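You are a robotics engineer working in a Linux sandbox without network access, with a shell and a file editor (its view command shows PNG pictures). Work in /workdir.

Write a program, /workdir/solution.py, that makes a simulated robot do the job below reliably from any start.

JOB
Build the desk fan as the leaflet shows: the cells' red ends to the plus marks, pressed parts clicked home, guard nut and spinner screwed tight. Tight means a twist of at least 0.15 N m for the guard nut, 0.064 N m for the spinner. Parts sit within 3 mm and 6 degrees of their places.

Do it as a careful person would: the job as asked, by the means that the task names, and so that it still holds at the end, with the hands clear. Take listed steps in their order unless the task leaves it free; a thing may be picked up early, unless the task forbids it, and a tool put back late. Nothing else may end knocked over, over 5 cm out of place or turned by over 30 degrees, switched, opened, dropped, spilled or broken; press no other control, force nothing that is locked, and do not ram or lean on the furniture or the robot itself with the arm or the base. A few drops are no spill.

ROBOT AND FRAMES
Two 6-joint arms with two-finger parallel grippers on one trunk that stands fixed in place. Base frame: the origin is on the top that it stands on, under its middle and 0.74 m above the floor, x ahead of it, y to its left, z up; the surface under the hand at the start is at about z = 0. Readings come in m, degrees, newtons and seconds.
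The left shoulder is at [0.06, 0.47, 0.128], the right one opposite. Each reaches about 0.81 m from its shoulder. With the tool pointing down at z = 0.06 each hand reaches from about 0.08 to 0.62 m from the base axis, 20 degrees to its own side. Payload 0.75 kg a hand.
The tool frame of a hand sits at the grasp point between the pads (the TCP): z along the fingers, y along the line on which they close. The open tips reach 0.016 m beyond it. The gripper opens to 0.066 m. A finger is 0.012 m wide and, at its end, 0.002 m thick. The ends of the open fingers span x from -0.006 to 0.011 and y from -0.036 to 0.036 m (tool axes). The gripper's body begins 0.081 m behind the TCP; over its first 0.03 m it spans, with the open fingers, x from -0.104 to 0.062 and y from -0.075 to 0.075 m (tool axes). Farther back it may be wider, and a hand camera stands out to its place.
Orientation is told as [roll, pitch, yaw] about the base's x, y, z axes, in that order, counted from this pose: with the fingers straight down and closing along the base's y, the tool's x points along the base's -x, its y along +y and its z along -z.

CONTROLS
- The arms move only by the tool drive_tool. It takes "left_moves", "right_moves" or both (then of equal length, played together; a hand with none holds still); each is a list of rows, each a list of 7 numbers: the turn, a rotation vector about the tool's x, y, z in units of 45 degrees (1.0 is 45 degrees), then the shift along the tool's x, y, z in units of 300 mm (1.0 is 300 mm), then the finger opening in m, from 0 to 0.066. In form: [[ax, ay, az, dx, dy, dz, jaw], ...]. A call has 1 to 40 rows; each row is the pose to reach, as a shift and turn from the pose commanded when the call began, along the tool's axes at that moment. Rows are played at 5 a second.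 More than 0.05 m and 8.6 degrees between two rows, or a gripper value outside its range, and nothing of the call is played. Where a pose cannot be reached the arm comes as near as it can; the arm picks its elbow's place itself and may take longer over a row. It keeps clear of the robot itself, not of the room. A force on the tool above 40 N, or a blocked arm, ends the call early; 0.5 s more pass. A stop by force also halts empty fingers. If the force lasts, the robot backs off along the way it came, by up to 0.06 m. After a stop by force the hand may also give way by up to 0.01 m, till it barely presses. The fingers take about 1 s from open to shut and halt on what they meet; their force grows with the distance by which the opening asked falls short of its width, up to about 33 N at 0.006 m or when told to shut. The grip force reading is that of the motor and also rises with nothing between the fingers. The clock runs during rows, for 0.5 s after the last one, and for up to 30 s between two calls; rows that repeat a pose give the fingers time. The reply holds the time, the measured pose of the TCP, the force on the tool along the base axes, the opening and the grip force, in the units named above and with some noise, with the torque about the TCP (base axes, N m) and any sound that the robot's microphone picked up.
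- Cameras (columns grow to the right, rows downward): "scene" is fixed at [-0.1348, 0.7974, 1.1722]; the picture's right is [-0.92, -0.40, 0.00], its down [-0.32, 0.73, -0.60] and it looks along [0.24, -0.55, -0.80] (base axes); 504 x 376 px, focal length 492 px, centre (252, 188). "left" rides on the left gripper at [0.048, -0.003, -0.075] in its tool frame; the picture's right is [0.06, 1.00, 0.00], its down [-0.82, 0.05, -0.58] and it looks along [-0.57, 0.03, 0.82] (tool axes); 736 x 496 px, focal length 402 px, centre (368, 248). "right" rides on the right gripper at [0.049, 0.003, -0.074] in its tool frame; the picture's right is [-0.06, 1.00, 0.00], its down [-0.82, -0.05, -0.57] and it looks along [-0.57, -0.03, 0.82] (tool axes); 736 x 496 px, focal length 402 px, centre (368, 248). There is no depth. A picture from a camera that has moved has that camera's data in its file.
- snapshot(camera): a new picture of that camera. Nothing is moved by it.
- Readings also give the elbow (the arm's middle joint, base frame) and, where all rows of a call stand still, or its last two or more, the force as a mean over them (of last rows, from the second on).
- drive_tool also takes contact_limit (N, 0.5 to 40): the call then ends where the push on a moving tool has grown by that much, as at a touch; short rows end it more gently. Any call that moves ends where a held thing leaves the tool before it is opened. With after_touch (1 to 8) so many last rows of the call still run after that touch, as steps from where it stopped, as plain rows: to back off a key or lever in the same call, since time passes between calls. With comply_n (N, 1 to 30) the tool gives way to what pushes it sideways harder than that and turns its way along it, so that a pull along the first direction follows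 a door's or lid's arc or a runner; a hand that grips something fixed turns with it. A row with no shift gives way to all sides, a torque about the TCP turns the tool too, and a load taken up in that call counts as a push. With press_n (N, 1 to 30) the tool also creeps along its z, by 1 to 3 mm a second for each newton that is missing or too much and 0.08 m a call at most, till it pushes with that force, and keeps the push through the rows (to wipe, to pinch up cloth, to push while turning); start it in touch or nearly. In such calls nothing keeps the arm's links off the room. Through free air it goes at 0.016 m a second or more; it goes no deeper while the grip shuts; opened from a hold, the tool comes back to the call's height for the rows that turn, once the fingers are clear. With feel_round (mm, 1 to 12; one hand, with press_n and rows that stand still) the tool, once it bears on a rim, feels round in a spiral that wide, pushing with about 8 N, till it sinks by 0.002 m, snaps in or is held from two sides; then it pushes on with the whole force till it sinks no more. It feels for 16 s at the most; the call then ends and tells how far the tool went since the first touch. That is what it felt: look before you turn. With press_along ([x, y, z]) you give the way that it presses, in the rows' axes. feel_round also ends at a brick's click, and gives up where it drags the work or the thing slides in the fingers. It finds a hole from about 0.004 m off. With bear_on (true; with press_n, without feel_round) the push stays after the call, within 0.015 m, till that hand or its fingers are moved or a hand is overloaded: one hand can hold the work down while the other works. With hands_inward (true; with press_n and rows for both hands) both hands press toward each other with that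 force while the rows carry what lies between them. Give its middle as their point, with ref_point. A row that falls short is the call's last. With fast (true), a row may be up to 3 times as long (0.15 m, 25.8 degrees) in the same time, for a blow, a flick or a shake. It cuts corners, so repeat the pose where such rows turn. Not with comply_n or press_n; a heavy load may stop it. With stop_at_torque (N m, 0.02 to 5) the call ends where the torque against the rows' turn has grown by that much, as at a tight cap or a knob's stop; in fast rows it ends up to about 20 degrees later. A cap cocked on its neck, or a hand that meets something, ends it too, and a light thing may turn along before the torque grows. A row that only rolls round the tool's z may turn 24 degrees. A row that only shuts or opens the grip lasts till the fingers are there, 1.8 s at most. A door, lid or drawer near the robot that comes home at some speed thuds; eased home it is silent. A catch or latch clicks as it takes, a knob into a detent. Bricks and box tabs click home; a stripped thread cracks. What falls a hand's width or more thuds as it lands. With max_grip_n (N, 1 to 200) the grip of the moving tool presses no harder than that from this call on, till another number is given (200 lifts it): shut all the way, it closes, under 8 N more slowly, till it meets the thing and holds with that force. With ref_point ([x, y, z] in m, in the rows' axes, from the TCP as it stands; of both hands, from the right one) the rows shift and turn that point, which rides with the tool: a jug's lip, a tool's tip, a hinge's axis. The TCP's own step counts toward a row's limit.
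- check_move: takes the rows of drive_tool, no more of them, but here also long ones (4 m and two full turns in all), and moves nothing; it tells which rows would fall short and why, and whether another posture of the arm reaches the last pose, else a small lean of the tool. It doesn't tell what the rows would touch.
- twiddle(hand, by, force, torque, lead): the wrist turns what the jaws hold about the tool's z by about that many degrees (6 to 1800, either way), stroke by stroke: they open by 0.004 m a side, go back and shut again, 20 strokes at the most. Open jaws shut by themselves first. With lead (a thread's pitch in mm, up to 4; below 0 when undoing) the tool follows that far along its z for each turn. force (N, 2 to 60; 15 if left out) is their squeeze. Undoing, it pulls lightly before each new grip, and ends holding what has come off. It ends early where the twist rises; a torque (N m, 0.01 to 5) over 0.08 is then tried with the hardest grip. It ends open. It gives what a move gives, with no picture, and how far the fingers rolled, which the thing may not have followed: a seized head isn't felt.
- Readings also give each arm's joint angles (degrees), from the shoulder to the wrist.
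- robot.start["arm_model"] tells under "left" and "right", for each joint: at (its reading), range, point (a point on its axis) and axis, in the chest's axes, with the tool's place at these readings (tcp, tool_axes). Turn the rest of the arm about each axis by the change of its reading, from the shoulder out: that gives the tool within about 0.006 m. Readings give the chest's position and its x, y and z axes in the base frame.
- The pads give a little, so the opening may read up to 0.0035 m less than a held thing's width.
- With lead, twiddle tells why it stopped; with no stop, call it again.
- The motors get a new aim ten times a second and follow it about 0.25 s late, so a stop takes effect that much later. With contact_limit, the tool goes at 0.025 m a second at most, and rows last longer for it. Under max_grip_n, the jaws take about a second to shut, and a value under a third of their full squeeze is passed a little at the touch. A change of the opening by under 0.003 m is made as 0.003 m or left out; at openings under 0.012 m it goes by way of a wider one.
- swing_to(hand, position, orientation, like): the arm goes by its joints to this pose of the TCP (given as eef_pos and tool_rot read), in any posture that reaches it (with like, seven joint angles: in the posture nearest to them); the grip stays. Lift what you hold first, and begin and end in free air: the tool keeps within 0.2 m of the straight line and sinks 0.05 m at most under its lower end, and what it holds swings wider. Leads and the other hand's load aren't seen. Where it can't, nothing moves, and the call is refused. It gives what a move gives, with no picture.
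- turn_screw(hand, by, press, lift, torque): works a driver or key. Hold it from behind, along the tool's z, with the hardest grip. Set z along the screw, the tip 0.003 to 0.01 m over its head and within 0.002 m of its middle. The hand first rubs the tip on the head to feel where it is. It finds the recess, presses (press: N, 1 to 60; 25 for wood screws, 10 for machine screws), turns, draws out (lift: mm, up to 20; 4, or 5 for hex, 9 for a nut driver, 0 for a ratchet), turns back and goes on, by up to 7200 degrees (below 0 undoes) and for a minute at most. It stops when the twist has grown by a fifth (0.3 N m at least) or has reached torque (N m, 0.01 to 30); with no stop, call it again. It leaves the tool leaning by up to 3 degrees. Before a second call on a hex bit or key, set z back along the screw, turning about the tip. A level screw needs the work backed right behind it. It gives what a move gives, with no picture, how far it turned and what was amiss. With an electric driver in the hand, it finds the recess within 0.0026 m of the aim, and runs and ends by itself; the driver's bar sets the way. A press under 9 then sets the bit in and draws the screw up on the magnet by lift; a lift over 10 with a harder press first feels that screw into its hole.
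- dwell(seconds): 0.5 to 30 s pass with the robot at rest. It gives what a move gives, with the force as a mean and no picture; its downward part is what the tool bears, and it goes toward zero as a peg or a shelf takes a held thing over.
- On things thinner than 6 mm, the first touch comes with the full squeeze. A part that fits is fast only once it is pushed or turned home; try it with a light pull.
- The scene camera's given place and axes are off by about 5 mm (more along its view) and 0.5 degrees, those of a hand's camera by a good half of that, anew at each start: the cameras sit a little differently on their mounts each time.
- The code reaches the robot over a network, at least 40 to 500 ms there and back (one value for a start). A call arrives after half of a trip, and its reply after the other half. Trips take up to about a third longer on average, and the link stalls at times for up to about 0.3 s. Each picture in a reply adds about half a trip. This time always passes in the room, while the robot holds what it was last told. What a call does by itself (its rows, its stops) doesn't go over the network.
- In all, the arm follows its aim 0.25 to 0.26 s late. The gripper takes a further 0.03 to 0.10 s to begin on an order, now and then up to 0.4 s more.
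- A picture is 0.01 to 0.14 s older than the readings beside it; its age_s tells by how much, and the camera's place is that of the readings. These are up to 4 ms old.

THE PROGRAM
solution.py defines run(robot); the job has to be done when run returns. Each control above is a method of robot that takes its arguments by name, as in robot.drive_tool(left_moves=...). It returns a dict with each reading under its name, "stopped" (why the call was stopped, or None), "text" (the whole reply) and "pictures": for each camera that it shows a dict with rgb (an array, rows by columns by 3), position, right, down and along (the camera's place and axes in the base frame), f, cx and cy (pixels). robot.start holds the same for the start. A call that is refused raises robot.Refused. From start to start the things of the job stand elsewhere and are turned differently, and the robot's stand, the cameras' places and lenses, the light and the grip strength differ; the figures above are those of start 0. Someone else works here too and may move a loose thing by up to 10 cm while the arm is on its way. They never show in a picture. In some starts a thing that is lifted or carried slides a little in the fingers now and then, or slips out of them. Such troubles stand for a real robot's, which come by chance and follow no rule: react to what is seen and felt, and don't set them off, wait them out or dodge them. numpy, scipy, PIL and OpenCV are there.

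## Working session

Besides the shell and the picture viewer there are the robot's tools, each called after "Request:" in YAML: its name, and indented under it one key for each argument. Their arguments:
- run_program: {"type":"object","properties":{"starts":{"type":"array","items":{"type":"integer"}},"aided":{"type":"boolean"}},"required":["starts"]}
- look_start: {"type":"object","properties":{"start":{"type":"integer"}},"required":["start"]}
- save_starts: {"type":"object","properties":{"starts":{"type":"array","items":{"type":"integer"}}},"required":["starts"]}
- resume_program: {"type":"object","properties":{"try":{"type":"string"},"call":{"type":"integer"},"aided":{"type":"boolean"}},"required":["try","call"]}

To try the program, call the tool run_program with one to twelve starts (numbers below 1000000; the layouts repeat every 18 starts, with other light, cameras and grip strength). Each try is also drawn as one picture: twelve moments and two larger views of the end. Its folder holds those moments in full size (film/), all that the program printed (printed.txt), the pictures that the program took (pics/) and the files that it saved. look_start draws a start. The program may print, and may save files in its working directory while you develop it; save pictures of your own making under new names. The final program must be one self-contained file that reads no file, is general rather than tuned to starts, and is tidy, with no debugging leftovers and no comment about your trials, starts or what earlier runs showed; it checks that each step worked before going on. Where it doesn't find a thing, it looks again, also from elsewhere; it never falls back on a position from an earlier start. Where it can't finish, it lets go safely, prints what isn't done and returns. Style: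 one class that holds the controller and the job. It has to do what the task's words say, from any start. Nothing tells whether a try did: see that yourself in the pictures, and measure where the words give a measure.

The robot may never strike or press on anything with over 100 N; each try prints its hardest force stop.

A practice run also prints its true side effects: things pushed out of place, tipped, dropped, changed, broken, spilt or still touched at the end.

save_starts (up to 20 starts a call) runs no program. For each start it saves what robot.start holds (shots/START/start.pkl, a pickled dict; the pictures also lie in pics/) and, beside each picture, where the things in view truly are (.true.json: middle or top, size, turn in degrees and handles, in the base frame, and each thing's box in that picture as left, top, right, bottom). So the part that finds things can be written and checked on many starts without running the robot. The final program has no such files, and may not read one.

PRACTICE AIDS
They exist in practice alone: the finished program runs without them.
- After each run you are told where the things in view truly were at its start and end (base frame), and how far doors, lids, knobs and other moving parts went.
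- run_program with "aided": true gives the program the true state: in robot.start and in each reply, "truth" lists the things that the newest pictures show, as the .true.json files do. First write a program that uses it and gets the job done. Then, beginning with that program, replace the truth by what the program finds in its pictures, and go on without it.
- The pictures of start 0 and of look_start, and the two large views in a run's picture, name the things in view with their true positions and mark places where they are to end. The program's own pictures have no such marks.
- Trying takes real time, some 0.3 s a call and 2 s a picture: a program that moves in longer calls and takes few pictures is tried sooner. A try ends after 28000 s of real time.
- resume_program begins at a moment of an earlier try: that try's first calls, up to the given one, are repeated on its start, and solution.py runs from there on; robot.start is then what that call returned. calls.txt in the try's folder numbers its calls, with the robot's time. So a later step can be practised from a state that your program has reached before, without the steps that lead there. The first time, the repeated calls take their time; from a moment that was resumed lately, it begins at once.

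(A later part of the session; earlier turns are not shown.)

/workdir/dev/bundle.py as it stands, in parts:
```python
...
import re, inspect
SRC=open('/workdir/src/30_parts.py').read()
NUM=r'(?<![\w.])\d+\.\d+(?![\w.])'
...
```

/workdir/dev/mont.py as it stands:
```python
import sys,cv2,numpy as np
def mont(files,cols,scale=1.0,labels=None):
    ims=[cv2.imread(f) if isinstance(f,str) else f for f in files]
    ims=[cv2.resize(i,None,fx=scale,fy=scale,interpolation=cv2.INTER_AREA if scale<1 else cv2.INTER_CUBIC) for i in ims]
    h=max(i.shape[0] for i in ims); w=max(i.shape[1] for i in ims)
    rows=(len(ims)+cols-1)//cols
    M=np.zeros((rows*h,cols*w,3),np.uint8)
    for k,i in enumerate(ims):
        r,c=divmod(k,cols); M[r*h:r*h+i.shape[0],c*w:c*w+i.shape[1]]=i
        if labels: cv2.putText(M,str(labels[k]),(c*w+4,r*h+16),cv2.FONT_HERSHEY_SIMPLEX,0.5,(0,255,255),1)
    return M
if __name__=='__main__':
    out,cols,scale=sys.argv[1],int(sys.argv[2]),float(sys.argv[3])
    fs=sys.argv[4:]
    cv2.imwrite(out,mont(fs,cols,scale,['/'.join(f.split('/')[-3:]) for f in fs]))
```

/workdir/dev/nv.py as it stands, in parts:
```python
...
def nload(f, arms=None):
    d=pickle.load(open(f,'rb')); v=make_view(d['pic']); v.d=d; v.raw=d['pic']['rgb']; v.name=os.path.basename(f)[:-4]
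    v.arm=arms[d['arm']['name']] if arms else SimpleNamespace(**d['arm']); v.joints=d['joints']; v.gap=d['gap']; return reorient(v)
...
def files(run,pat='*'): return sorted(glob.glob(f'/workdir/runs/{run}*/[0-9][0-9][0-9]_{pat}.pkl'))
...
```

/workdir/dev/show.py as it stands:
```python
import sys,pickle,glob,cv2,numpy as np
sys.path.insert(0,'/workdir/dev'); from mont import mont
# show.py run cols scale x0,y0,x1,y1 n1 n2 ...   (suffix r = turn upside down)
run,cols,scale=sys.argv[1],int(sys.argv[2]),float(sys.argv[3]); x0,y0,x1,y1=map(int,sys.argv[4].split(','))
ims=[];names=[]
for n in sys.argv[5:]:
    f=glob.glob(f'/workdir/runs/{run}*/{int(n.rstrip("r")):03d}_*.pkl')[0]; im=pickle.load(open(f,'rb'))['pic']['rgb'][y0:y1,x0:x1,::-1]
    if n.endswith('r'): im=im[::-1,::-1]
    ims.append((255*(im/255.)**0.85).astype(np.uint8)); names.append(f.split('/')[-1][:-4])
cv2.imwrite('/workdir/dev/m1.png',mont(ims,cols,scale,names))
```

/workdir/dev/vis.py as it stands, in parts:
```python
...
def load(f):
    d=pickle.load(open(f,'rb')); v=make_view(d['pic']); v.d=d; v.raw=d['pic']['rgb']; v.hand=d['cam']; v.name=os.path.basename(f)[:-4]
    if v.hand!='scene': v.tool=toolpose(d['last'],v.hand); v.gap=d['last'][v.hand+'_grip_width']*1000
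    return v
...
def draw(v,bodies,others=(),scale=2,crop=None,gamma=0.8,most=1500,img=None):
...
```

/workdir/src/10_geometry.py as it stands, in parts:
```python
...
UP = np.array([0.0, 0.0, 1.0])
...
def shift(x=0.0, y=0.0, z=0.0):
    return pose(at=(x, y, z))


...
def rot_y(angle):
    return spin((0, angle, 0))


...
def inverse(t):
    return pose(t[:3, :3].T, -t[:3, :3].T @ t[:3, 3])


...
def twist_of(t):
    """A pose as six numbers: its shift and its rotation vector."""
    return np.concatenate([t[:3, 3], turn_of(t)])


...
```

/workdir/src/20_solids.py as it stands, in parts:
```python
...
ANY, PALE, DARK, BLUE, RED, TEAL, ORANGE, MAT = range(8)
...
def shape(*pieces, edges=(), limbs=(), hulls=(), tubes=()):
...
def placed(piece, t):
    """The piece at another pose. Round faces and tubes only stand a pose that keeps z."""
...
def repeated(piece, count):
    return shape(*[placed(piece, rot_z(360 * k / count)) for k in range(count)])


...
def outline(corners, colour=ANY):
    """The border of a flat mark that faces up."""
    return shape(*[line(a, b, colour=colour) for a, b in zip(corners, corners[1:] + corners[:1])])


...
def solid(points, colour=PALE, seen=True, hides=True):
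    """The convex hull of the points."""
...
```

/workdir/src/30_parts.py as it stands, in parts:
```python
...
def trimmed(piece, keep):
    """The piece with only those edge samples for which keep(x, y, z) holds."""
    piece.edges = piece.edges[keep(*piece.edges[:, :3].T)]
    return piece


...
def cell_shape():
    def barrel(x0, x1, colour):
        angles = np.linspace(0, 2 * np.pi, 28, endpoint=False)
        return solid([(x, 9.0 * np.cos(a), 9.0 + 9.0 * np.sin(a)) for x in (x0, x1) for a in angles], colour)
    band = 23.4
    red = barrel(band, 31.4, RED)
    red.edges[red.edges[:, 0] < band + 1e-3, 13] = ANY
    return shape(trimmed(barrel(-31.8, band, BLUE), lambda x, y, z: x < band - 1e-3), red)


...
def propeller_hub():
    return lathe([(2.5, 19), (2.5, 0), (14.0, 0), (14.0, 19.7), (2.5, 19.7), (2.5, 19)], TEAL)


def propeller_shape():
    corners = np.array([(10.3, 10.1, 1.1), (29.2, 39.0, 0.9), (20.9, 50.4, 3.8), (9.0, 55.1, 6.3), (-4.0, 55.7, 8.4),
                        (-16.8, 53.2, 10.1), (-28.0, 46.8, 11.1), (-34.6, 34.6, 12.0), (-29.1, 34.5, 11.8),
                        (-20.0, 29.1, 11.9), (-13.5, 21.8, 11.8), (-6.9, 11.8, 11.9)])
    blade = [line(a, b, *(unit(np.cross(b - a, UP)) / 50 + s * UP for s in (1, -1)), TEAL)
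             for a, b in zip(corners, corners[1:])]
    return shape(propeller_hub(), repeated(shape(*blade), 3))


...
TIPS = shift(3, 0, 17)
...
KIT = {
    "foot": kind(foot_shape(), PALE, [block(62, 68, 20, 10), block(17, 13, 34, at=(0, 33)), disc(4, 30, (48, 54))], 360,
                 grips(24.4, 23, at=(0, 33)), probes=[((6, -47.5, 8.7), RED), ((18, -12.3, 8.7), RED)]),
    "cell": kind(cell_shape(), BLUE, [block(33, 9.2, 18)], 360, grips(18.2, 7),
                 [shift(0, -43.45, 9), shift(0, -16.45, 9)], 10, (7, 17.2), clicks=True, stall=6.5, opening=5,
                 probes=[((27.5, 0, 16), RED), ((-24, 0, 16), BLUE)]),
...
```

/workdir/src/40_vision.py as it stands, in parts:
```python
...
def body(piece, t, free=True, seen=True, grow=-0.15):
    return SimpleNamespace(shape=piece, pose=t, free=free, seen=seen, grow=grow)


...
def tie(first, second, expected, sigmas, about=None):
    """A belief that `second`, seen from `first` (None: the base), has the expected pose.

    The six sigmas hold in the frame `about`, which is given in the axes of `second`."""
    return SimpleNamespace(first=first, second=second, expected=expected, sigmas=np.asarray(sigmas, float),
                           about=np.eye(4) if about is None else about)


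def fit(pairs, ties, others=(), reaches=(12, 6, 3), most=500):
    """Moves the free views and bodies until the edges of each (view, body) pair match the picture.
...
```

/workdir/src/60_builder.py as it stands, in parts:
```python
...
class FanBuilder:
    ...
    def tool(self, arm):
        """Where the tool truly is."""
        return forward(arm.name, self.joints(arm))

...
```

```bash
cd /workdir; grep -n "" runs/022_start4/dev.txt | cut -c1-230 | sed -n '150,235p' | grep -v "sight foot\|fan  foot.*miss nut"; cat dev/nv.py dev/vis.py; python dev/show.py 022_start4 3 1 150,60,600,460 33 34 35 36 48 49
```

```text
150:[389 t640 r488 p76]   held 0.86 500 [-0.  0.  0. -0. -0. -0.] gap 50.9
151:[389 t640 r488 p76]   fan  foot 1.00/100 lid 0.93/139 yoke 0.85/40 [ 0.   0.  -0.4  0.1]
152:[396 t650 r496 p76]   push r 4 [ 0.  -0.2  0.8] F [-4. -9.  5.] 12.5 11.2 8.8 1.1 1.1
153:[397 t652 r497 p76]   push r 7 [-0.1 -0.2  0.7] F [ 5. 12. 17.] 
154:[398 t653 r498 p76]   push r 11 [-0.1 -0.3  0.6] F [ 0.  0. 15.] 
155:[399 t655 r500 p76]   push r 15 [-0.1 -0.3  0.6] F [ 2.  5. 20.] 
156:[400 t657 r501 p76]   push r 19 [-0.2 -0.3  0.5] F [ 1.  3. 23.] 
157:   #401 drive_tool {'heard': 'snap'}
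158:[401 t658 r503 p76]   push r 23 [-0.2  0.1 -0.4] F [-3. -8. 19.] 
159:[404 t664 r505 p76]   truth foot [0.243, 0.039] 179.0 [('yoke', -1, 33, 50, 0), ('pod', -1, 34, 116, 0)]
160:[404 t664 r505 p76] ===== backguard0
161:[404 t664 r506 p76] choose back guard [410.2 256.6   0. ] left lean 0 gap 23 score 13.5 q [-37.  11. 115.   0.  54.  52.]
162:[407 t672 r510 p77]   sight back guard 0.92 0.95 500  [ 0.5  0.2 -0. ]
163:[409 t675 r511 p78]   sight back guard 0.95 0.94 500  [ 0.5 -0.   0. ]
164:[416 t684 r516 p79]   held 0.88 403 [ 0.5 -0.   1.2 -0.2 -0.1  0.9] gap 1.9
165:[418 t690 r521 p80]   held 0.89 404 [ 0.   0.   0.2 -0.1  0.   0. ] gap 1.9
166:[418 t690 r522 p80]   fan  foot 0.93/129 lid 0.77/156 yoke 0.83/215 pod 0.71/350 [ 0.8 -0.6 -2.1 -0. ]
167:[421 t693 r524 p81]   held 0.90 404 [ 0.1  0.   0.  -0.   0.   0.1] gap 1.9
168:[421 t693 r525 p81]   fan  foot 0.96/130 lid 0.91/166 yoke 0.73/209 pod 0.74/334 [-0.  -0.2 -0.1  0. ]
169:[433 t710 r535 p81]   push l 3 [-0.1  0.9 -1.2] F [-3.  5. -0.] 12.0 8.1 7.7 5.0 2.2
170:[434 t711 r537 p81]   push l 3 [-0.2  0.8 -3.2] F [ 2. -5.  7.] 
171:[435 t713 r538 p81]   push l 4 [-0.3  1.4 -5.8] F [ 4. -5. 12.] 
172:[439 t719 r543 p82]   fan  foot 0.96/134 lid 0.93/196 knob 0.32/22 yoke 0.79/227 pod 0.83/316 back  0.92/350 [ 0.2  0.   0.1 -0.1] miss back guard [-0.6 -0.2 -2.6 -0.1 -0.2 -0. ] rise 0.0
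173:[441 t724 r546 p83]   fan  foot 0.92/185 lid 0.81/90 knob 0.69/183 yoke 0.79/284 pod 0.87/315 back  0.95/350 [-0.9  0.6  0.8 -0.1] miss back guard [-0.  -0.5 -2.1  0.1 -0.2 -0. ] rise 0.0
174:[441 t724 r546 p83]   truth foot [0.243, 0.038] 179.0 [('back guard', 0, 32, 114, 0), ('pod', -1, 33, 92, 0)]
175:[441 t724 r546 p83] ===== nut0
176:[441 t724 r546 p83] choose nut [ 213.7 -154.5    0. ] right lean 0 gap 58 score 13.7 q [ 64.  12. 117.   0.  51.  29.]
177:[444 t732 r550 p84]   sight nut 0.92 0.98 314  [0.2 0.3 1.9]
178:[446 t734 r552 p85]   sight nut 0.99 1.00 334  [0.3 0.2 0. ]
179:[454 t744 r557 p86]   held 0.96 296 [-0.5 -0.1  0.2 -0.1 -0.5 -0. ] gap 36.2
180:[456 t749 r561 p87]   held 0.93 297 [-0.1 -0.   0.2 -0.  -0.4 -0. ] gap 36.2
181:[456 t749 r562 p87]   fan  foot 0.93/232 lid 0.82/120 yoke 0.77/125 pod 0.89/146 back  0.94/350 [-0.2 -0.1  1.7  0.1]
182:[458 t751 r563 p88]   held 0.93 297 [-0. -0.  0. -0.  0. -0.] gap 36.2
183:[458 t751 r564 p88]   fan  foot 0.90/220 lid 0.82/119 knob 0.93/28 yoke 0.79/122 pod 0.85/155 back  0.92/350 [ 0.1  0.1 -0.1 -0.1]
184:[470 t767 r576 p88]   sink 12 [ 0.4  0.4 -0.3]
185:[476 t775 r585 p88]   push r 3 [-0.7 -0.1  6.4] F [ -6. -15.   1.] 11.1 10.4 7.3 6.3 6.3
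186:[477 t777 r587 p88]   push r 3 [-0.6 -0.   6.4] F [-1. -4.  4.] 
187:[478 t779 r588 p88]   push r 4 [-0.6 -0.   6.3] F [-2. -1.  8.] 
190:[496 t823 r624 p90]   stroke False 120:0.05 [-0.5  0.3 -1.1]
192:[513 t863 r658 p91]   stroke False 120:0.01 [ 0.9 -0.2 -1.2]
194:[531 t902 r691 p92]   stroke False 120:0.05 [ 0.4  0.1 -1. ]
196:[543 t936 r723 p93]   stroke False 120:0.07 [ 0.3 -0.1 -0.9]
198:[556 t969 r754 p94]   stroke False 120:0.05 [-0.2 -0.2 -1. ]
200:[573 t1006 r791 p95]   stroke False 120:0.08 [ 0.6  0.  -0.9]
202:[588 t1043 r846 p96]   stroke False 120:0.06 [-0.3  0.  -0.9]
204:[606 t1081 r900 p97]   stroke False 120:0.02 [ 0.1  0.  -1.4]
206:   #619 drive_tool {'stopped': 'stopped in row 3 (right hand): the torque grew by the amount asked; the commanded pose is now the measured one'}
207:[626 t1111 r933 p98]   stroke True -129:0.13 -126:0.16 -124:0.20 -121:0.27 -118:0.34 [-0.1 -0.  -0.2]
208:[633 t1128 r945 p99]   fan  foot 0.95/248 lid 0.86/350 knob 0.88/88 yoke 0.75/205 pod 0.92/180 back  0.95/350 nut 0.99/266 [-0.6 -0.4 -1.9 -0.2]
209:[634 t1128 r946 p100]   fan NOMATCH  [0. 0. 0. 0.] miss nut [0. 0. 0. 0. 0. 0.] rise 0.0
211:[637 t1137 r950 p101]   truth foot [0.243, 0.037] 178.0 [('back guard', 0, 32, 114, 0), ('nut', 0, 33, 101, 174)]
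212:[637 t1137 r950 p101] ===== propeller0
213:[637 t1137 r950 p101] choose propeller [306.2 471.3   0. ] left lean 0 gap 48 score 13.7 q [  1.  -6. 139.   0.  47. -28.]
214:[640 t1143 r954 p102]   sight propeller 0.96 0.96 485  [ 0.3  1.4 -0.1]
215:[642 t1146 r955 p103]   sight propeller 0.91 0.91 485  [ 0.1  0.2 -0. ]
216:[651 t1157 r962 p104]   held 0.93 387 [ 1.1  0.1 -0.7  0.  -0.1 -0.6] gap 25.9
217:[654 t1167 r969 p105]   held 0.89 389 [-0.1 -0.   0.  -0.  -0.  -0.1] gap 25.9
218:[654 t1167 r970 p105]   fan NOMATCH  [0. 0. 0. 0.]
219:[657 t1178 r979 p106]   fan  foot 0.96/256 lid 0.88/163 knob 0.84/158 yoke 0.84/263 pod 0.91/249 back  0.96/350 nut 0.95/268 [-0.6  1.7 -0.   0. ]
220:   SETBACK the fan had moved
221:[657 t1178 r979 p106] RECOVER after the fan had moved False
222:[662 t1192 r989 p107]   held 0.89 390 [-0.2 -0.   0.  -0.  -0.1 -0.3] gap 25.9
223:[662 t1192 r989 p107]   fan NOMATCH  [0. 0. 0. 0.]
224:[665 t1203 r998 p108]   fan  foot 0.92/235 lid 0.92/166 knob 0.88/154 yoke 0.82/286 pod 0.89/243 back  0.95/350 nut 0.95/268 [ 0.5  1.6 -0.1  0. ]
225:   SETBACK the fan had moved
226:[665 t1203 r998 p108] RECOVER after the fan had moved True
227:[668 t1210 r1004 p109]   held 0.93 388 [-0.1  0.  -0.   0.1  0.1 -0.1] gap 25.9
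228:[676 t1221 r1011 p110]   sight propeller 0.94 0.94 500  [ 0.  -0.2  0.2]
229:[676 t1221 r1011 p110] choose propeller [301.2 419.7  -0. ] left lean 0 gap 48 score 13.8 q [-12.  -6. 139.   0.  47.  19.]
230:[678 t1225 r1013 p111]   sight propeller 0.98 0.98 500  [-0.1 -0.3 -0. ]
231:[680 t1227 r1015 p112]   sight propeller 0.89 0.89 435  [-0.1  0.1 -0.1]
232:[691 t1240 r1022 p113]   held 0.89 322 [ 0.6  0.  -0.3 -0.  -0.2 -0.1] gap 26.9
233:[693 t1246 r1026 p114]   held 0.89 322 [-0.1  0.   0.1  0.   0.   0. ] gap 26.9
234:[693 t1246 r1026 p114]   fan NOMATCH  [0. 0. 0. 0.]
235:[696 t1255 r1033 p115]   fan  foot 0.94/259 lid 0.85/164 knob 0.87/151 yoke 0.86/268 pod 0.89/249 back  0.95/350 nut 0.93/268 [-0.2  0.1 -0.1  0. ]
from pfit import *
TRUE = {'weighted foot':'foot','long cell':'cell','battery lid':'lid','speed knob':'knob','yoke':'yoke','motor pod':'pod','back guard':'back guard','guard nut':'nut','three-blade propeller':'propeller','spinner':'spinner','front guard':'front guard','rim clip':'clip','centre cap':'cap'}
def nload(f, arms=None):
    d=pickle.load(open(f,'rb')); v=make_view(d['pic']); v.d=d; v.raw=d['pic']['rgb']; v.name=os.path.basename(f)[:-4]
    v.arm=arms[d['arm']['name']] if arms else SimpleNamespace(**d['arm']); v.joints=d['joints']; v.gap=d['gap']; return reorient(v)
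def reorient(v):
    a=v.arm; v.tool,v.read=forward(a.name,v.joints+a.offsets[:6]),camera_of(a,v.joints); v.pose=v.read.copy(); v.mask=finger_mask(v,v.tool,v.gap); v.sigmas=2*SIGHT_SIGMAS
    return v
def files(run,pat='*'): return sorted(glob.glob(f'/workdir/runs/{run}*/[0-9][0-9][0-9]_{pat}.pkl'))
def nearest(v,name):
    return min([p for p in v.d['parts'] if p[0]==name],key=lambda p:norm(project(v,p[2][:3,3])-(368,170)))[2]
import sys,pickle,glob,os,time
sys.path.insert(0,'/workdir/dev')
from mont import mont
for _f in sorted(glob.glob('/workdir/src/[1-5]*.py')): exec(compile(open(_f).read(),_f,'exec'))
np.set_printoptions(suppress=True,linewidth=200,precision=2)
TD=np.diag([-1.,1,-1,1])
def toolpose(r,h): return pose(Rotation.from_euler('xyz',r[h+'_tool_rot'],degrees=True).as_matrix(),1000*np.array(r[h+'_eef_pos']))@TD
def load(f):
    d=pickle.load(open(f,'rb')); v=make_view(d['pic']); v.d=d; v.raw=d['pic']['rgb']; v.hand=d['cam']; v.name=os.path.basename(f)[:-4]
    if v.hand!='scene': v.tool=toolpose(d['last'],v.hand); v.gap=d['last'][v.hand+'_grip_width']*1000
    return v
def tpose(t,z=0): return shift(t['centre'][0]*1000,t['centre'][1]*1000,z)@rot_z(t['yaw'])
def draw(v,bodies,others=(),scale=2,crop=None,gamma=0.8,most=1500,img=None):
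    im=(255*((v.raw if img is None else img)[...,::-1]/255.)**gamma).astype(np.uint8)
    S=[measure(v,b,list(bodies)+list(others),3,most) for b in bodies]
    S=[s for s in S if s is not None]
    if crop=='auto' and S:
        P=np.vstack([s.pixels for s in S]); lo=np.maximum(P.min(0)-12,0).astype(int); hi=(P.max(0)+12).astype(int); crop=(lo[0],lo[1],hi[0],hi[1])
    if crop is None or crop=='auto': crop=(0,0,im.shape[1],im.shape[0])
    im=im[crop[1]:crop[3],crop[0]:crop[2]]
    if scale>20: scale=scale/max(im.shape[:2])
    im=cv2.resize(im,None,fx=scale,fy=scale,interpolation=cv2.INTER_CUBIC)
    for s in S:
        g,w=misfit(s,1.0)
        for p,ww in zip(s.pixels,w):
            q=((p-crop[:2]+0.5)*scale-0.5)*16
            cv2.circle(im,(int(q[0]),int(q[1])),14,(255,0,255) if ww>0.3 else (0,220,255),-1,cv2.LINE_AA,4)
    return im
def aim(v,point,px):
    """turn the camera about the wrist-ish centre so that point shifts by px"""
    a=unit(carry(inverse(v.pose),point)); b=unit(np.r_[(project(v,point)+px-v.centre)/v.focal,1])
    v.pose=v.pose@spin(np.degrees(np.cross(b,a)))
def ortho(v,T,z,x0,x1,y0,y1,res=8):
    X,Y=np.meshgrid(np.arange(x0,x1,1/res),np.arange(y1,y0,-1/res))
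    px=project(v,carry(T,np.dstack([X,Y,0*X+z]))).astype(np.float32)
    im=cv2.remap(np.ascontiguousarray(v.raw[...,::-1]),px,None,cv2.INTER_CUBIC)
    return grid(im,x0,x1,y0,y1,res)
def grid(im,x0,x1,y0,y1,res):
    im=(255*(im/255.)**0.85).astype(np.uint8); o=im.copy()
    for x in range(int(np.ceil(x0/10))*10,int(x1)+1,10):
        c=int(round((x-x0)*res)); cv2.line(o,(c,0),(c,9999),(0,255,255),1); cv2.putText(im,str(x),(c+2,12),0,0.4,(0,0,255)); cv2.putText(o,str(x),(c+2,12),0,0.4,(0,0,255))
    for y in range(int(np.ceil(y0/10))*10,int(y1)+1,10):
        c=int(round((y1-y)*res)); cv2.line(o,(0,c),(9999,c),(0,255,255),1); cv2.putText(im,str(y),(2,c-2),0,0.4,(0,0,255)); cv2.putText(o,str(y),(2,c-2),0,0.4,(0,0,255))
    return cv2.addWeighted(im,0.65,o,0.35,0)
```

View /workdir/dev/m1.png

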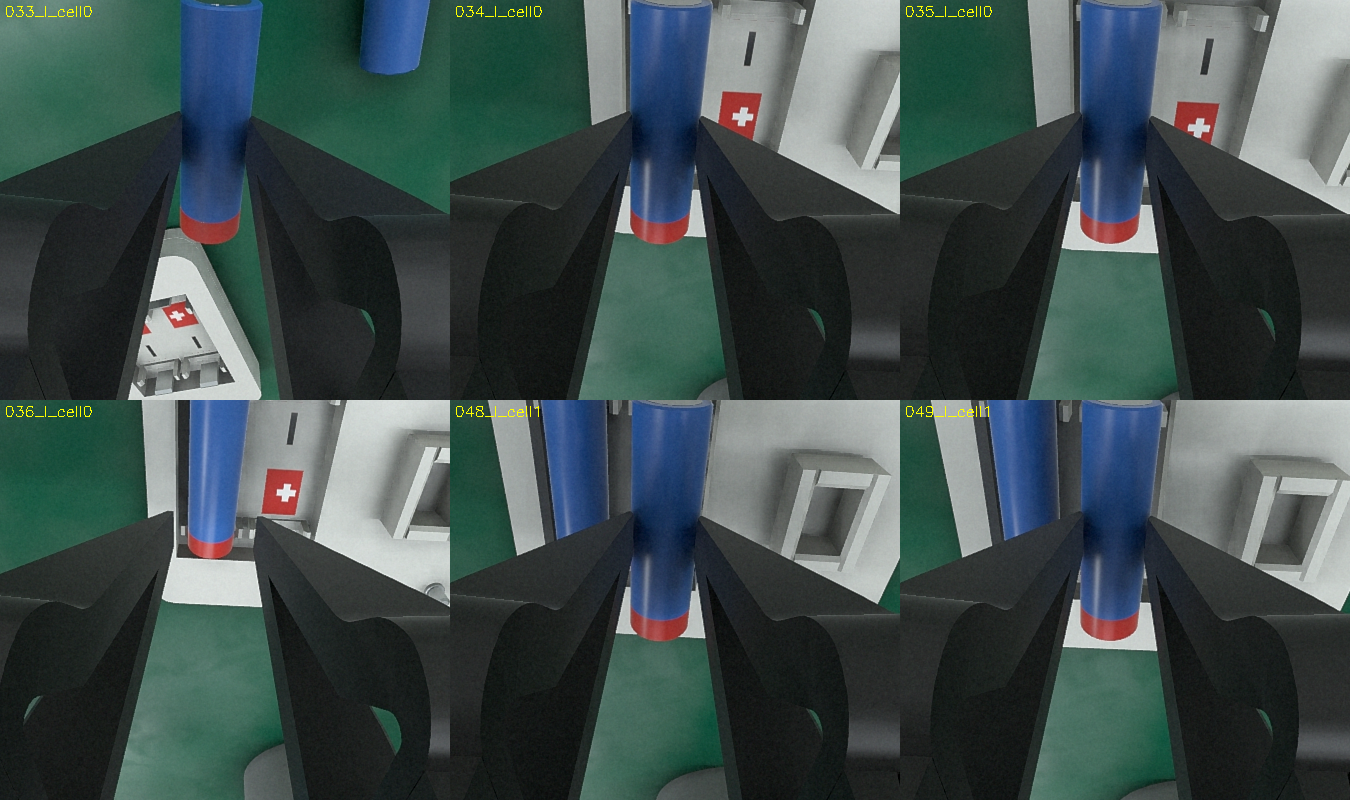

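```bash
cd /workdir; python dev/show.py 022_start2 2 0.9 0,0,736,496 85 86 77 79
```

```text
(no output)
```

View /workdir/dev/m1.png

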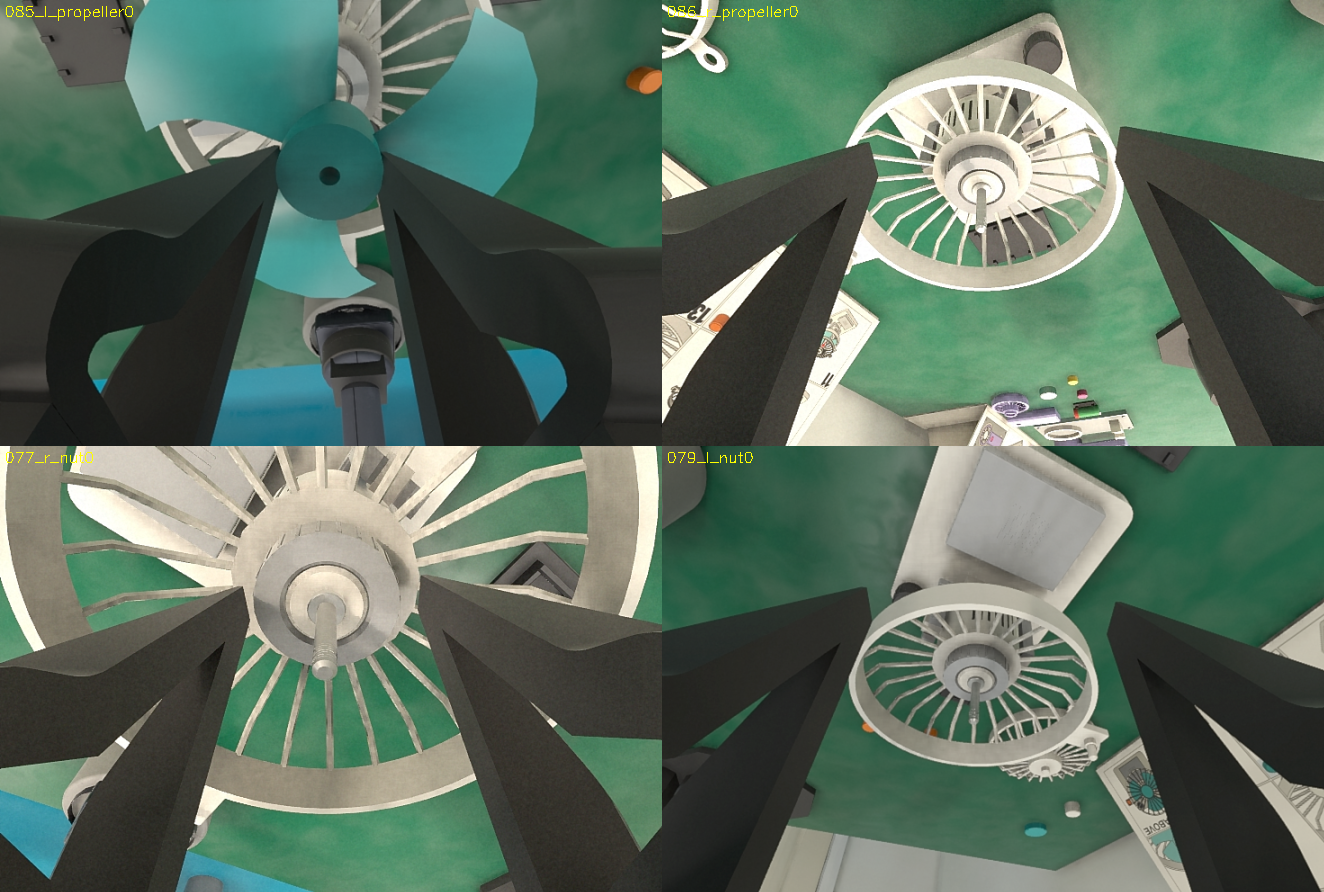

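```bash
cd /workdir; cat > dev/held.py <<'E'
from nv import *
def sight_held(v,name,guess,sig,reaches):
    v.pose,v.free=v.read.copy(),False
    item=body(KIT[name].shape,v.tool@guess)
    f=fit([(v,item)],[tie(None,item,item.pose,sig,inverse(guess)@TIPS)],reaches=reaches)[0]
    f.grip=inverse(v.tool)@item.pose; return f
def d(a,b): return twist_of(inverse(TIPS)@a@inverse(b)@TIPS).round(1)
np.set_printoptions(precision=1)
for run in sys.argv[1:]:
  last=None
  for f in files(run):
    dd=pickle.load(open(f,'rb')); name=dd['held']
    if not name or dd['arm']['name']!=os.path.basename(f)[4].replace('l','left').replace('r','right') : last=None; continue
    v=nload(f)
    if last is None:
        g0=v.arm.grip; a=sight_held(v,name,g0,(0.5,0.3,0.8,1,1.5,1.5),(12,8,5,3)); b=sight_held(v,name,g0,(1.5,0.3,1.5,1,2,1.5),(12,8,5,3)); last=a.grip
        print(v.name,'first %.2f'%a.share,d(a.grip,g0),'loose %.2f'%b.share,d(b.grip,g0))
    else:
        a=sight_held(v,name,last,(0.01,)*6,(3,)); b=sight_held(v,name,last,(1.5,0.3,1.5,1,2,1.5),(12,8,5,3))
        print('   ',v.name,'fixed %.2f'%a.share,'loose %.2f'%b.share,d(b.grip,last))
E
cd dev; OMP_NUM_THREADS=1 python held.py 022_start2 022_start4 2>&1 | grep -v propeller0
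```

```text
015_r_place_foot first 0.91 [-0.3 -0.   0.9  0.1 -0.1  0.2] loose 0.91 [-0.3 -0.   0.9  0.1 -0.1  0.2]
    016_r_place_foot fixed 0.88 loose 0.88 [-0.   0.   0.1  0.1  0.   0. ]
028_l_cell0 first 0.88 [-0.2  0.   0.5  0.1  0.6  0.2] loose 0.89 [-0.2  0.   0.6  0.1  0.6  0.2]
    029_l_cell0 fixed 0.77 loose 0.79 [-0.6  0.   1.  -0.  -1.   0.1]
    030_l_cell0 fixed 0.69 loose 0.77 [-0.6  0.1  1.1  0.1 -0.9  0.1]
033_l_cell1 first 0.80 [-0.6  0.   0.3 -0.1  0.7  0.1] loose 0.80 [-0.7  0.   0.4 -0.1  0.8  0. ]
    034_l_cell1 fixed 0.73 loose 0.73 [-1.2 -0.   1.2 -0.1  0.  -0. ]
    035_l_cell1 fixed 0.60 loose 0.74 [-1.9 -0.2  2.1 -0.2  0.  -0. ]
040_l_lid0 first 1.00 [-0.1 -0.   0.5  0.  -0.1  0.1] loose 1.00 [-0.1 -0.   0.5  0.  -0.1  0.1]
    041_l_lid0 fixed 0.98 loose 0.99 [-0.  0. -0.  0. -0. -0.]
    042_l_lid0 fixed 0.97 loose 0.97 [-0.   0.1  0.   0.  -0.  -0. ]
045_l_knob0 first 0.77 [ 0.2  0.1  0.8 -0.3  0.6 -0. ] loose 0.77 [ 0.2  0.1  1.  -0.3  0.7 -0. ]
    046_l_knob0 fixed 0.81 loose 0.82 [ 0.   0.  -0.1 -0.2 -0.2  0. ]
    047_l_knob0 fixed 0.81 loose 0.81 [ 0.   0.  -0.1 -0.3 -0.2  0. ]
050_l_yoke0 first 0.74 [ 0.5 -0.   0.1 -0.5  0.2 -0.1] loose 0.74 [ 0.5 -0.   0.1 -0.5  0.2 -0.1]
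    051_l_yoke0 fixed 0.81 loose 0.82 [-0.   0.   0.1 -0.  -0.1 -0. ]
    052_l_yoke0 fixed 0.76 loose 0.77 [-0.   0.   0.1 -0.  -0.1 -0. ]
055_r_pod0 first 0.82 [ 0.2 -0.1 -0.   0.2 -0.2  0. ] loose 0.82 [ 0.2 -0.1 -0.   0.2 -0.2  0. ]
    056_r_pod0 fixed 0.86 loose 0.85 [-0.1 -0.  -0.   0.   0.   0. ]
    057_r_pod0 fixed 0.87 loose 0.85 [-0.1 -0.  -0.   0.   0.   0. ]
060_l_backguard0 first 0.89 [-0.  -0.1  0.7 -0.3 -0.3  0.8] loose 0.88 [-0.2 -0.   0.9 -0.4 -0.2  0.8]
    061_l_backguard0 fixed 0.88 loose 0.88 [-0.1  0.   0.5 -0.1  0.1 -0.1]
    062_l_backguard0 fixed 0.86 loose 0.87 [-0.1  0.   0.5 -0.1  0.1 -0. ]
066_r_nut0 first 0.94 [-0.3 -0.  -0.6  0.2 -0.2 -0. ] loose 0.94 [-0.3 -0.  -0.6  0.2 -0.3 -0. ]
    067_r_nut0 fixed 0.93 loose 0.93 [-0.1 -0.   0.1 -0.  -0.2 -0. ]
    068_r_nut0 fixed 0.93 loose 0.93 [-0.  -0.   0.1 -0.  -0.1 -0. ]
015_l_place_foot first 0.85 [ 0.3 -0.   1.1 -0.1  0.9 -0. ] loose 0.87 [ 0.2 -0.   1.2 -0.1  0.8 -0. ]
    016_l_place_foot fixed 0.88 loose 0.89 [-0.   0.   0.  -0.1 -0.2 -0. ]
020_l_place_foot first 0.93 [ 0.8 -0.   1.5 -0.1  0.2 -0.1] loose 0.93 [ 0.8 -0.   1.5 -0.1  0.2 -0.1]
    021_l_place_foot fixed 0.94 loose 0.94 [ 0. -0.  0. -0. -0.  0.]
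033_l_cell0 first 0.88 [ 0.2  0.1  1.3  0.   0.9 -0.2] loose 0.87 [ 0.2  0.1  1.4  0.   0.8 -0.2]
    034_l_cell0 fixed 0.72 loose 0.72 [-1.3 -0.1  1.3  0.   0.5 -0.1]
    035_l_cell0 fixed 0.73 loose 0.72 [-1.4 -0.1  1.3 -0.   0.8 -0.2]
040_l_cell0 first 0.81 [ 0.3  0.1 -0.9  0.4  0.7 -0. ] loose 0.81 [ 0.6  0.1 -1.5  0.2  1.3 -0. ]
    041_l_cell0 fixed 0.82 loose 0.81 [ 0.3 -0.  -0.4  0.1  0.5 -0. ]
    042_l_cell0 fixed 0.81 loose 0.80 [ 0.5  0.  -0.6  0.1  1.  -0. ]
047_l_cell1 first 0.81 [ 0.1  0.   1.6 -0.2  1.3  0.3] loose 0.81 [ 0.1  0.   1.8 -0.1  1.1  0.3]
    048_l_cell1 fixed 0.71 loose 0.72 [-1.7 -0.1  1.9  0.  -0.3 -0.3]
    049_l_cell1 fixed 0.74 loose 0.74 [-0.1  0.   0.2 -0.  -0.2 -0. ]
054_l_cell1 first 0.80 [-0.3  0.  -1.1  0.2  0.7 -0. ] loose 0.80 [-0.1  0.  -1.5  0.2  1.1  0. ]
    055_l_cell1 fixed 0.81 loose 0.81 [ 0.3 -0.  -0.4  0.1  0.5 -0.1]
    056_l_cell1 fixed 0.80 loose 0.79 [ 0.1  0.1 -0.1  0.1  0.4  0. ]
059_l_lid0 first 0.97 [-0.2  0.   1.2 -0.2  0.2 -0.1] loose 0.97 [-0.2  0.   1.2 -0.2  0.2 -0.1]
    060_l_lid0 fixed 0.92 loose 0.92 [-0.1  0.   0.  -0.1 -0.  -0.1]
    061_l_lid0 fixed 0.92 loose 0.92 [-0.2  0.   0.1 -0.1 -0.  -0.1]
064_l_knob0 first 0.88 [-0.4  0.1 -0.  -0.1  0.6  0. ] loose 0.87 [-0.6  0.1  0.3 -0.1  0.6  0. ]
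    065_l_knob0 fixed 0.70 loose 0.69 [-0.  -0.  -0.1 -0.1 -0.3  0. ]
    066_l_knob0 fixed 0.75 loose 0.74 [ 0.   0.  -0.2 -0.1 -0.3  0. ]
069_r_yoke0 first 0.87 [ 0.1 -0.1 -0.3  0.5 -0.   0.1] loose 0.87 [ 0.2 -0.1 -0.4  0.5 -0.   0.1]
    070_r_yoke0 fixed 0.82 loose 0.81 [-0.1 -0.   0.1  0.  -0.   0. ]
    071_r_yoke0 fixed 0.81 loose 0.82 [-0.1 -0.   0.1  0.  -0.   0. ]
074_r_pod0 first 0.79 [0.3 0.  0.3 0.  0.  0.1] loose 0.79 [0.3 0.  0.3 0.  0.  0.1]
    075_r_pod0 fixed 0.86 loose 0.87 [-0.  -0.  -0.1  0.1 -0.   0. ]
    076_r_pod0 fixed 0.85 loose 0.86 [-0.1 -0.  -0.   0.1 -0.  -0. ]
079_l_backguard0 first 0.89 [ 0.3 -0.1  1.  -0.1 -0.1  0.7] loose 0.88 [ 0.5 -0.   1.2 -0.2 -0.1  0.9]
    080_l_backguard0 fixed 0.88 loose 0.88 [ 0.2  0.   0.4 -0.2  0.1  0.2]
    081_l_backguard0 fixed 0.89 loose 0.90 [ 0.3  0.1  0.4 -0.1  0.1  0.3]
086_r_nut0 first 0.96 [-0.5 -0.1  0.1 -0.1 -0.4 -0. ] loose 0.96 [-0.5 -0.1  0.2 -0.1 -0.5 -0. ]
    087_r_nut0 fixed 0.93 loose 0.93 [-0.1 -0.   0.3 -0.  -0.5  0. ]
    088_r_nut0 fixed 0.92 loose 0.93 [-0.1 -0.   0.3 -0.1 -0.4  0. ]
```

```bash
cd /workdir/dev; cat > t20.py <<'E'
from nv import *
ims=[]
for run,n in (('022_start4','033'),('022_start4','034'),('022_start2','034'),('022_start4','041')):
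    f=glob.glob(f'/workdir/runs/{run}/{n}_*.pkl')[0]; v=nload(f); v.free=False
    item=body(KIT['cell'].shape,v.tool@v.arm.grip)
    if n=='033': fit([(v,item)],[tie(None,item,item.pose,(1.5,0.3,1.5,1,2,1.5))],reaches=(12,8,5,3))
    ims.append(draw(v,[item],scale=3,crop=(305,35,425,320)))
cv2.imwrite('m1.png',np.hstack(ims))
E
OMP_NUM_THREADS=1 python t20.py
```

```text
(no output)
```

View /workdir/dev/m1.png

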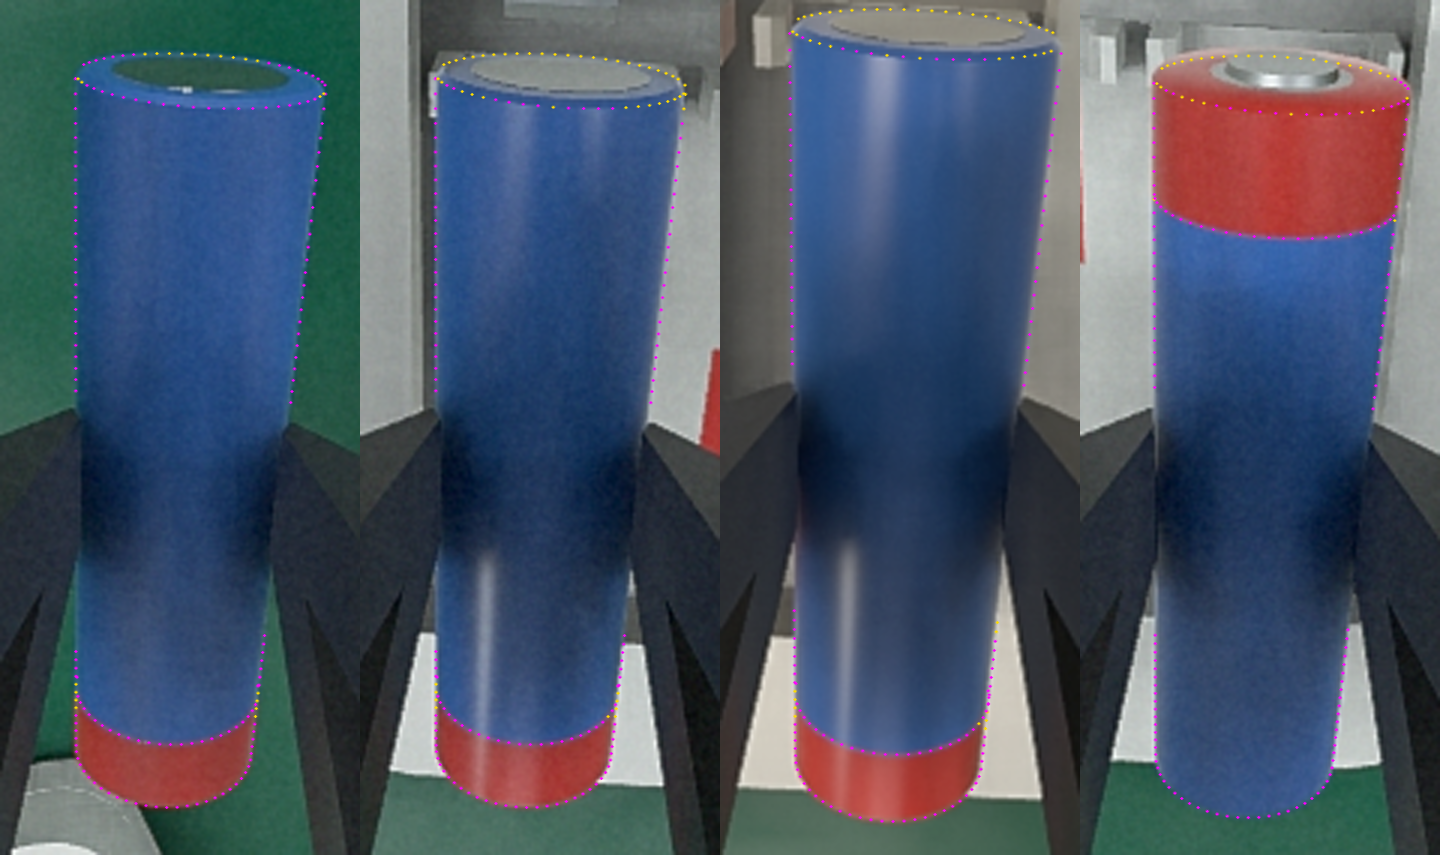

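```bash
cd /workdir; python - <<'E'
import re
p='src/30_parts.py'; s=open(p).read()
s=s.replace('''    band = 23.4
    red = barrel(band, 31.4, RED)
    red.edges[red.edges[:, 0] < band + 1e-3, 13] = ANY
    return shape(trimmed(barrel(-31.8, band, BLUE), lambda x, y, z: x < band - 1e-3), red)
''','''
    def terminal(x, radius):
        corners = [(radius * np.cos(a), radius * np.sin(a), 0) for a in np.linspace(0, 2 * np.pi, 28, endpoint=False)]
        return placed(outline(corners), shift(x, 0, 9) @ rot_y(90 * np.sign(x)))
    band = 23.4
    red = barrel(band, 31.4, RED)
    red.edges[red.edges[:, 0] < band + 1e-3, 13] = ANY
    return shape(trimmed(barrel(-31.8, band, BLUE), lambda x, y, z: x < band - 1e-3), red,
                 terminal(-32.0, 6.3), terminal(31.5, 5.1))
''')
s=s.replace('''    return shape(propeller_hub(), repeated(shape(*blade), 3))''','''    return shape(propeller_hub(), repeated(shape(*blade, solid(corners - 1.5 * UP, seen=False)), 3))''')
open(p,'w').write(s)
E
cd dev; OMP_NUM_THREADS=1 python held.py 022_start2 022_start4 2>&1 | grep "cell\|01[56]_l_\|0[89]._l_prop"; OMP_NUM_THREADS=1 python t20.py
```

```text
028_l_cell0 first 0.84 [-0.2  0.   0.5  0.1  0.5  0.2] loose 0.84 [-0.2  0.   0.5  0.1  0.5  0.2]
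    029_l_cell0 fixed 0.73 loose 0.78 [-0.6  0.   1.  -0.1 -0.9  0.1]
    030_l_cell0 fixed 0.67 loose 0.75 [-0.5  0.1  0.9 -0.  -0.6  0.1]
033_l_cell1 first 0.82 [-0.6  0.   0.3 -0.1  0.9  0.1] loose 0.82 [-0.6  0.   0.4 -0.1  0.9  0.1]
    034_l_cell1 fixed 0.75 loose 0.71 [-1.1 -0.1  1.2 -0.1 -0.2 -0. ]
    035_l_cell1 fixed 0.63 loose 0.74 [-0.8 -0.2  1.4 -0.3 -1.4 -0. ]
084_l_propeller0 first 0.92 [-0.   0.   1.2  0.2  0.  -0. ] loose 0.92 [-0.   0.   1.2  0.2  0.  -0. ]
    085_l_propeller0 fixed 0.90 loose 0.91 [-0.  -0.   0.1 -0.1 -0.   0. ]
087_l_propeller0 first 0.92 [-0.2  0.   0.  -0.  -0.  -4.8] loose 0.93 [-0.2  0.   0.  -0.  -0.  -4.8]
089_l_propeller0 first 0.94 [-0.1  0.  -0.1  0.1 -0.  -0.1] loose 0.93 [-0.1  0.  -0.1  0.1 -0.  -0.1]
093_l_propeller0 first 0.93 [-0.7  0.1  1.   0.1 -0.1  0. ] loose 0.93 [-0.8  0.1  1.   0.1 -0.1  0. ]
    094_l_propeller0 fixed 0.90 loose 0.91 [-0.  -0.   0.1 -0.1 -0.  -0. ]
096_l_propeller0 first 0.92 [-0.2 -0.  -0.  -0.  -0.  -0. ] loose 0.92 [-0.2 -0.  -0.  -0.  -0.  -0. ]
098_l_propeller0 first 0.91 [-0.2 -0.   0.   0.1 -0.  -5.4] loose 0.92 [-0.2 -0.   0.   0.1 -0.  -5.4]
015_l_place_foot first 0.88 [ 0.3 -0.   1.1 -0.1  0.8 -0. ] loose 0.87 [ 0.2 -0.   1.2 -0.1  0.8 -0. ]
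    016_l_place_foot fixed 0.90 loose 0.90 [-0.   0.  -0.  -0.1 -0.2 -0. ]
033_l_cell0 first 0.89 [ 0.2  0.1  1.3  0.   0.8 -0.2] loose 0.89 [ 0.2  0.1  1.4  0.   0.7 -0.2]
    034_l_cell0 fixed 0.75 loose 0.75 [ 0.1 -0.1  0.1  0.  -0.4 -0.1]
    035_l_cell0 fixed 0.75 loose 0.74 [-0.1 -0.1  0.3  0.  -0.2 -0.2]
040_l_cell0 first 0.74 [ 0.4  0.1 -1.   0.4  0.8 -0. ] loose 0.78 [ 0.6  0.1 -1.5  0.2  1.3 -0. ]
    041_l_cell0 fixed 0.75 loose 0.78 [ 0.3 -0.  -0.5  0.   0.6 -0. ]
    042_l_cell0 fixed 0.74 loose 0.76 [ 0.5  0.  -0.7  0.1  1.  -0. ]
047_l_cell1 first 0.84 [ 0.2  0.   1.5 -0.2  1.3  0.3] loose 0.84 [ 0.2  0.   1.6 -0.2  1.2  0.3]
    048_l_cell1 fixed 0.72 loose 0.71 [ 0.1 -0.   0.   0.  -0.6 -0. ]
    049_l_cell1 fixed 0.75 loose 0.74 [ 0.2  0.  -0.2 -0.   0.1 -0. ]
054_l_cell1 first 0.73 [-0.2  0.  -1.2  0.3  0.8  0. ] loose 0.76 [ 0.1  0.1 -1.8  0.2  1.3  0.1]
    055_l_cell1 fixed 0.74 loose 0.77 [ 0.2 -0.  -0.3  0.   0.4 -0.1]
    056_l_cell1 fixed 0.73 loose 0.73 [ 0.2  0.1 -0.1  0.1  0.4  0. ]
```

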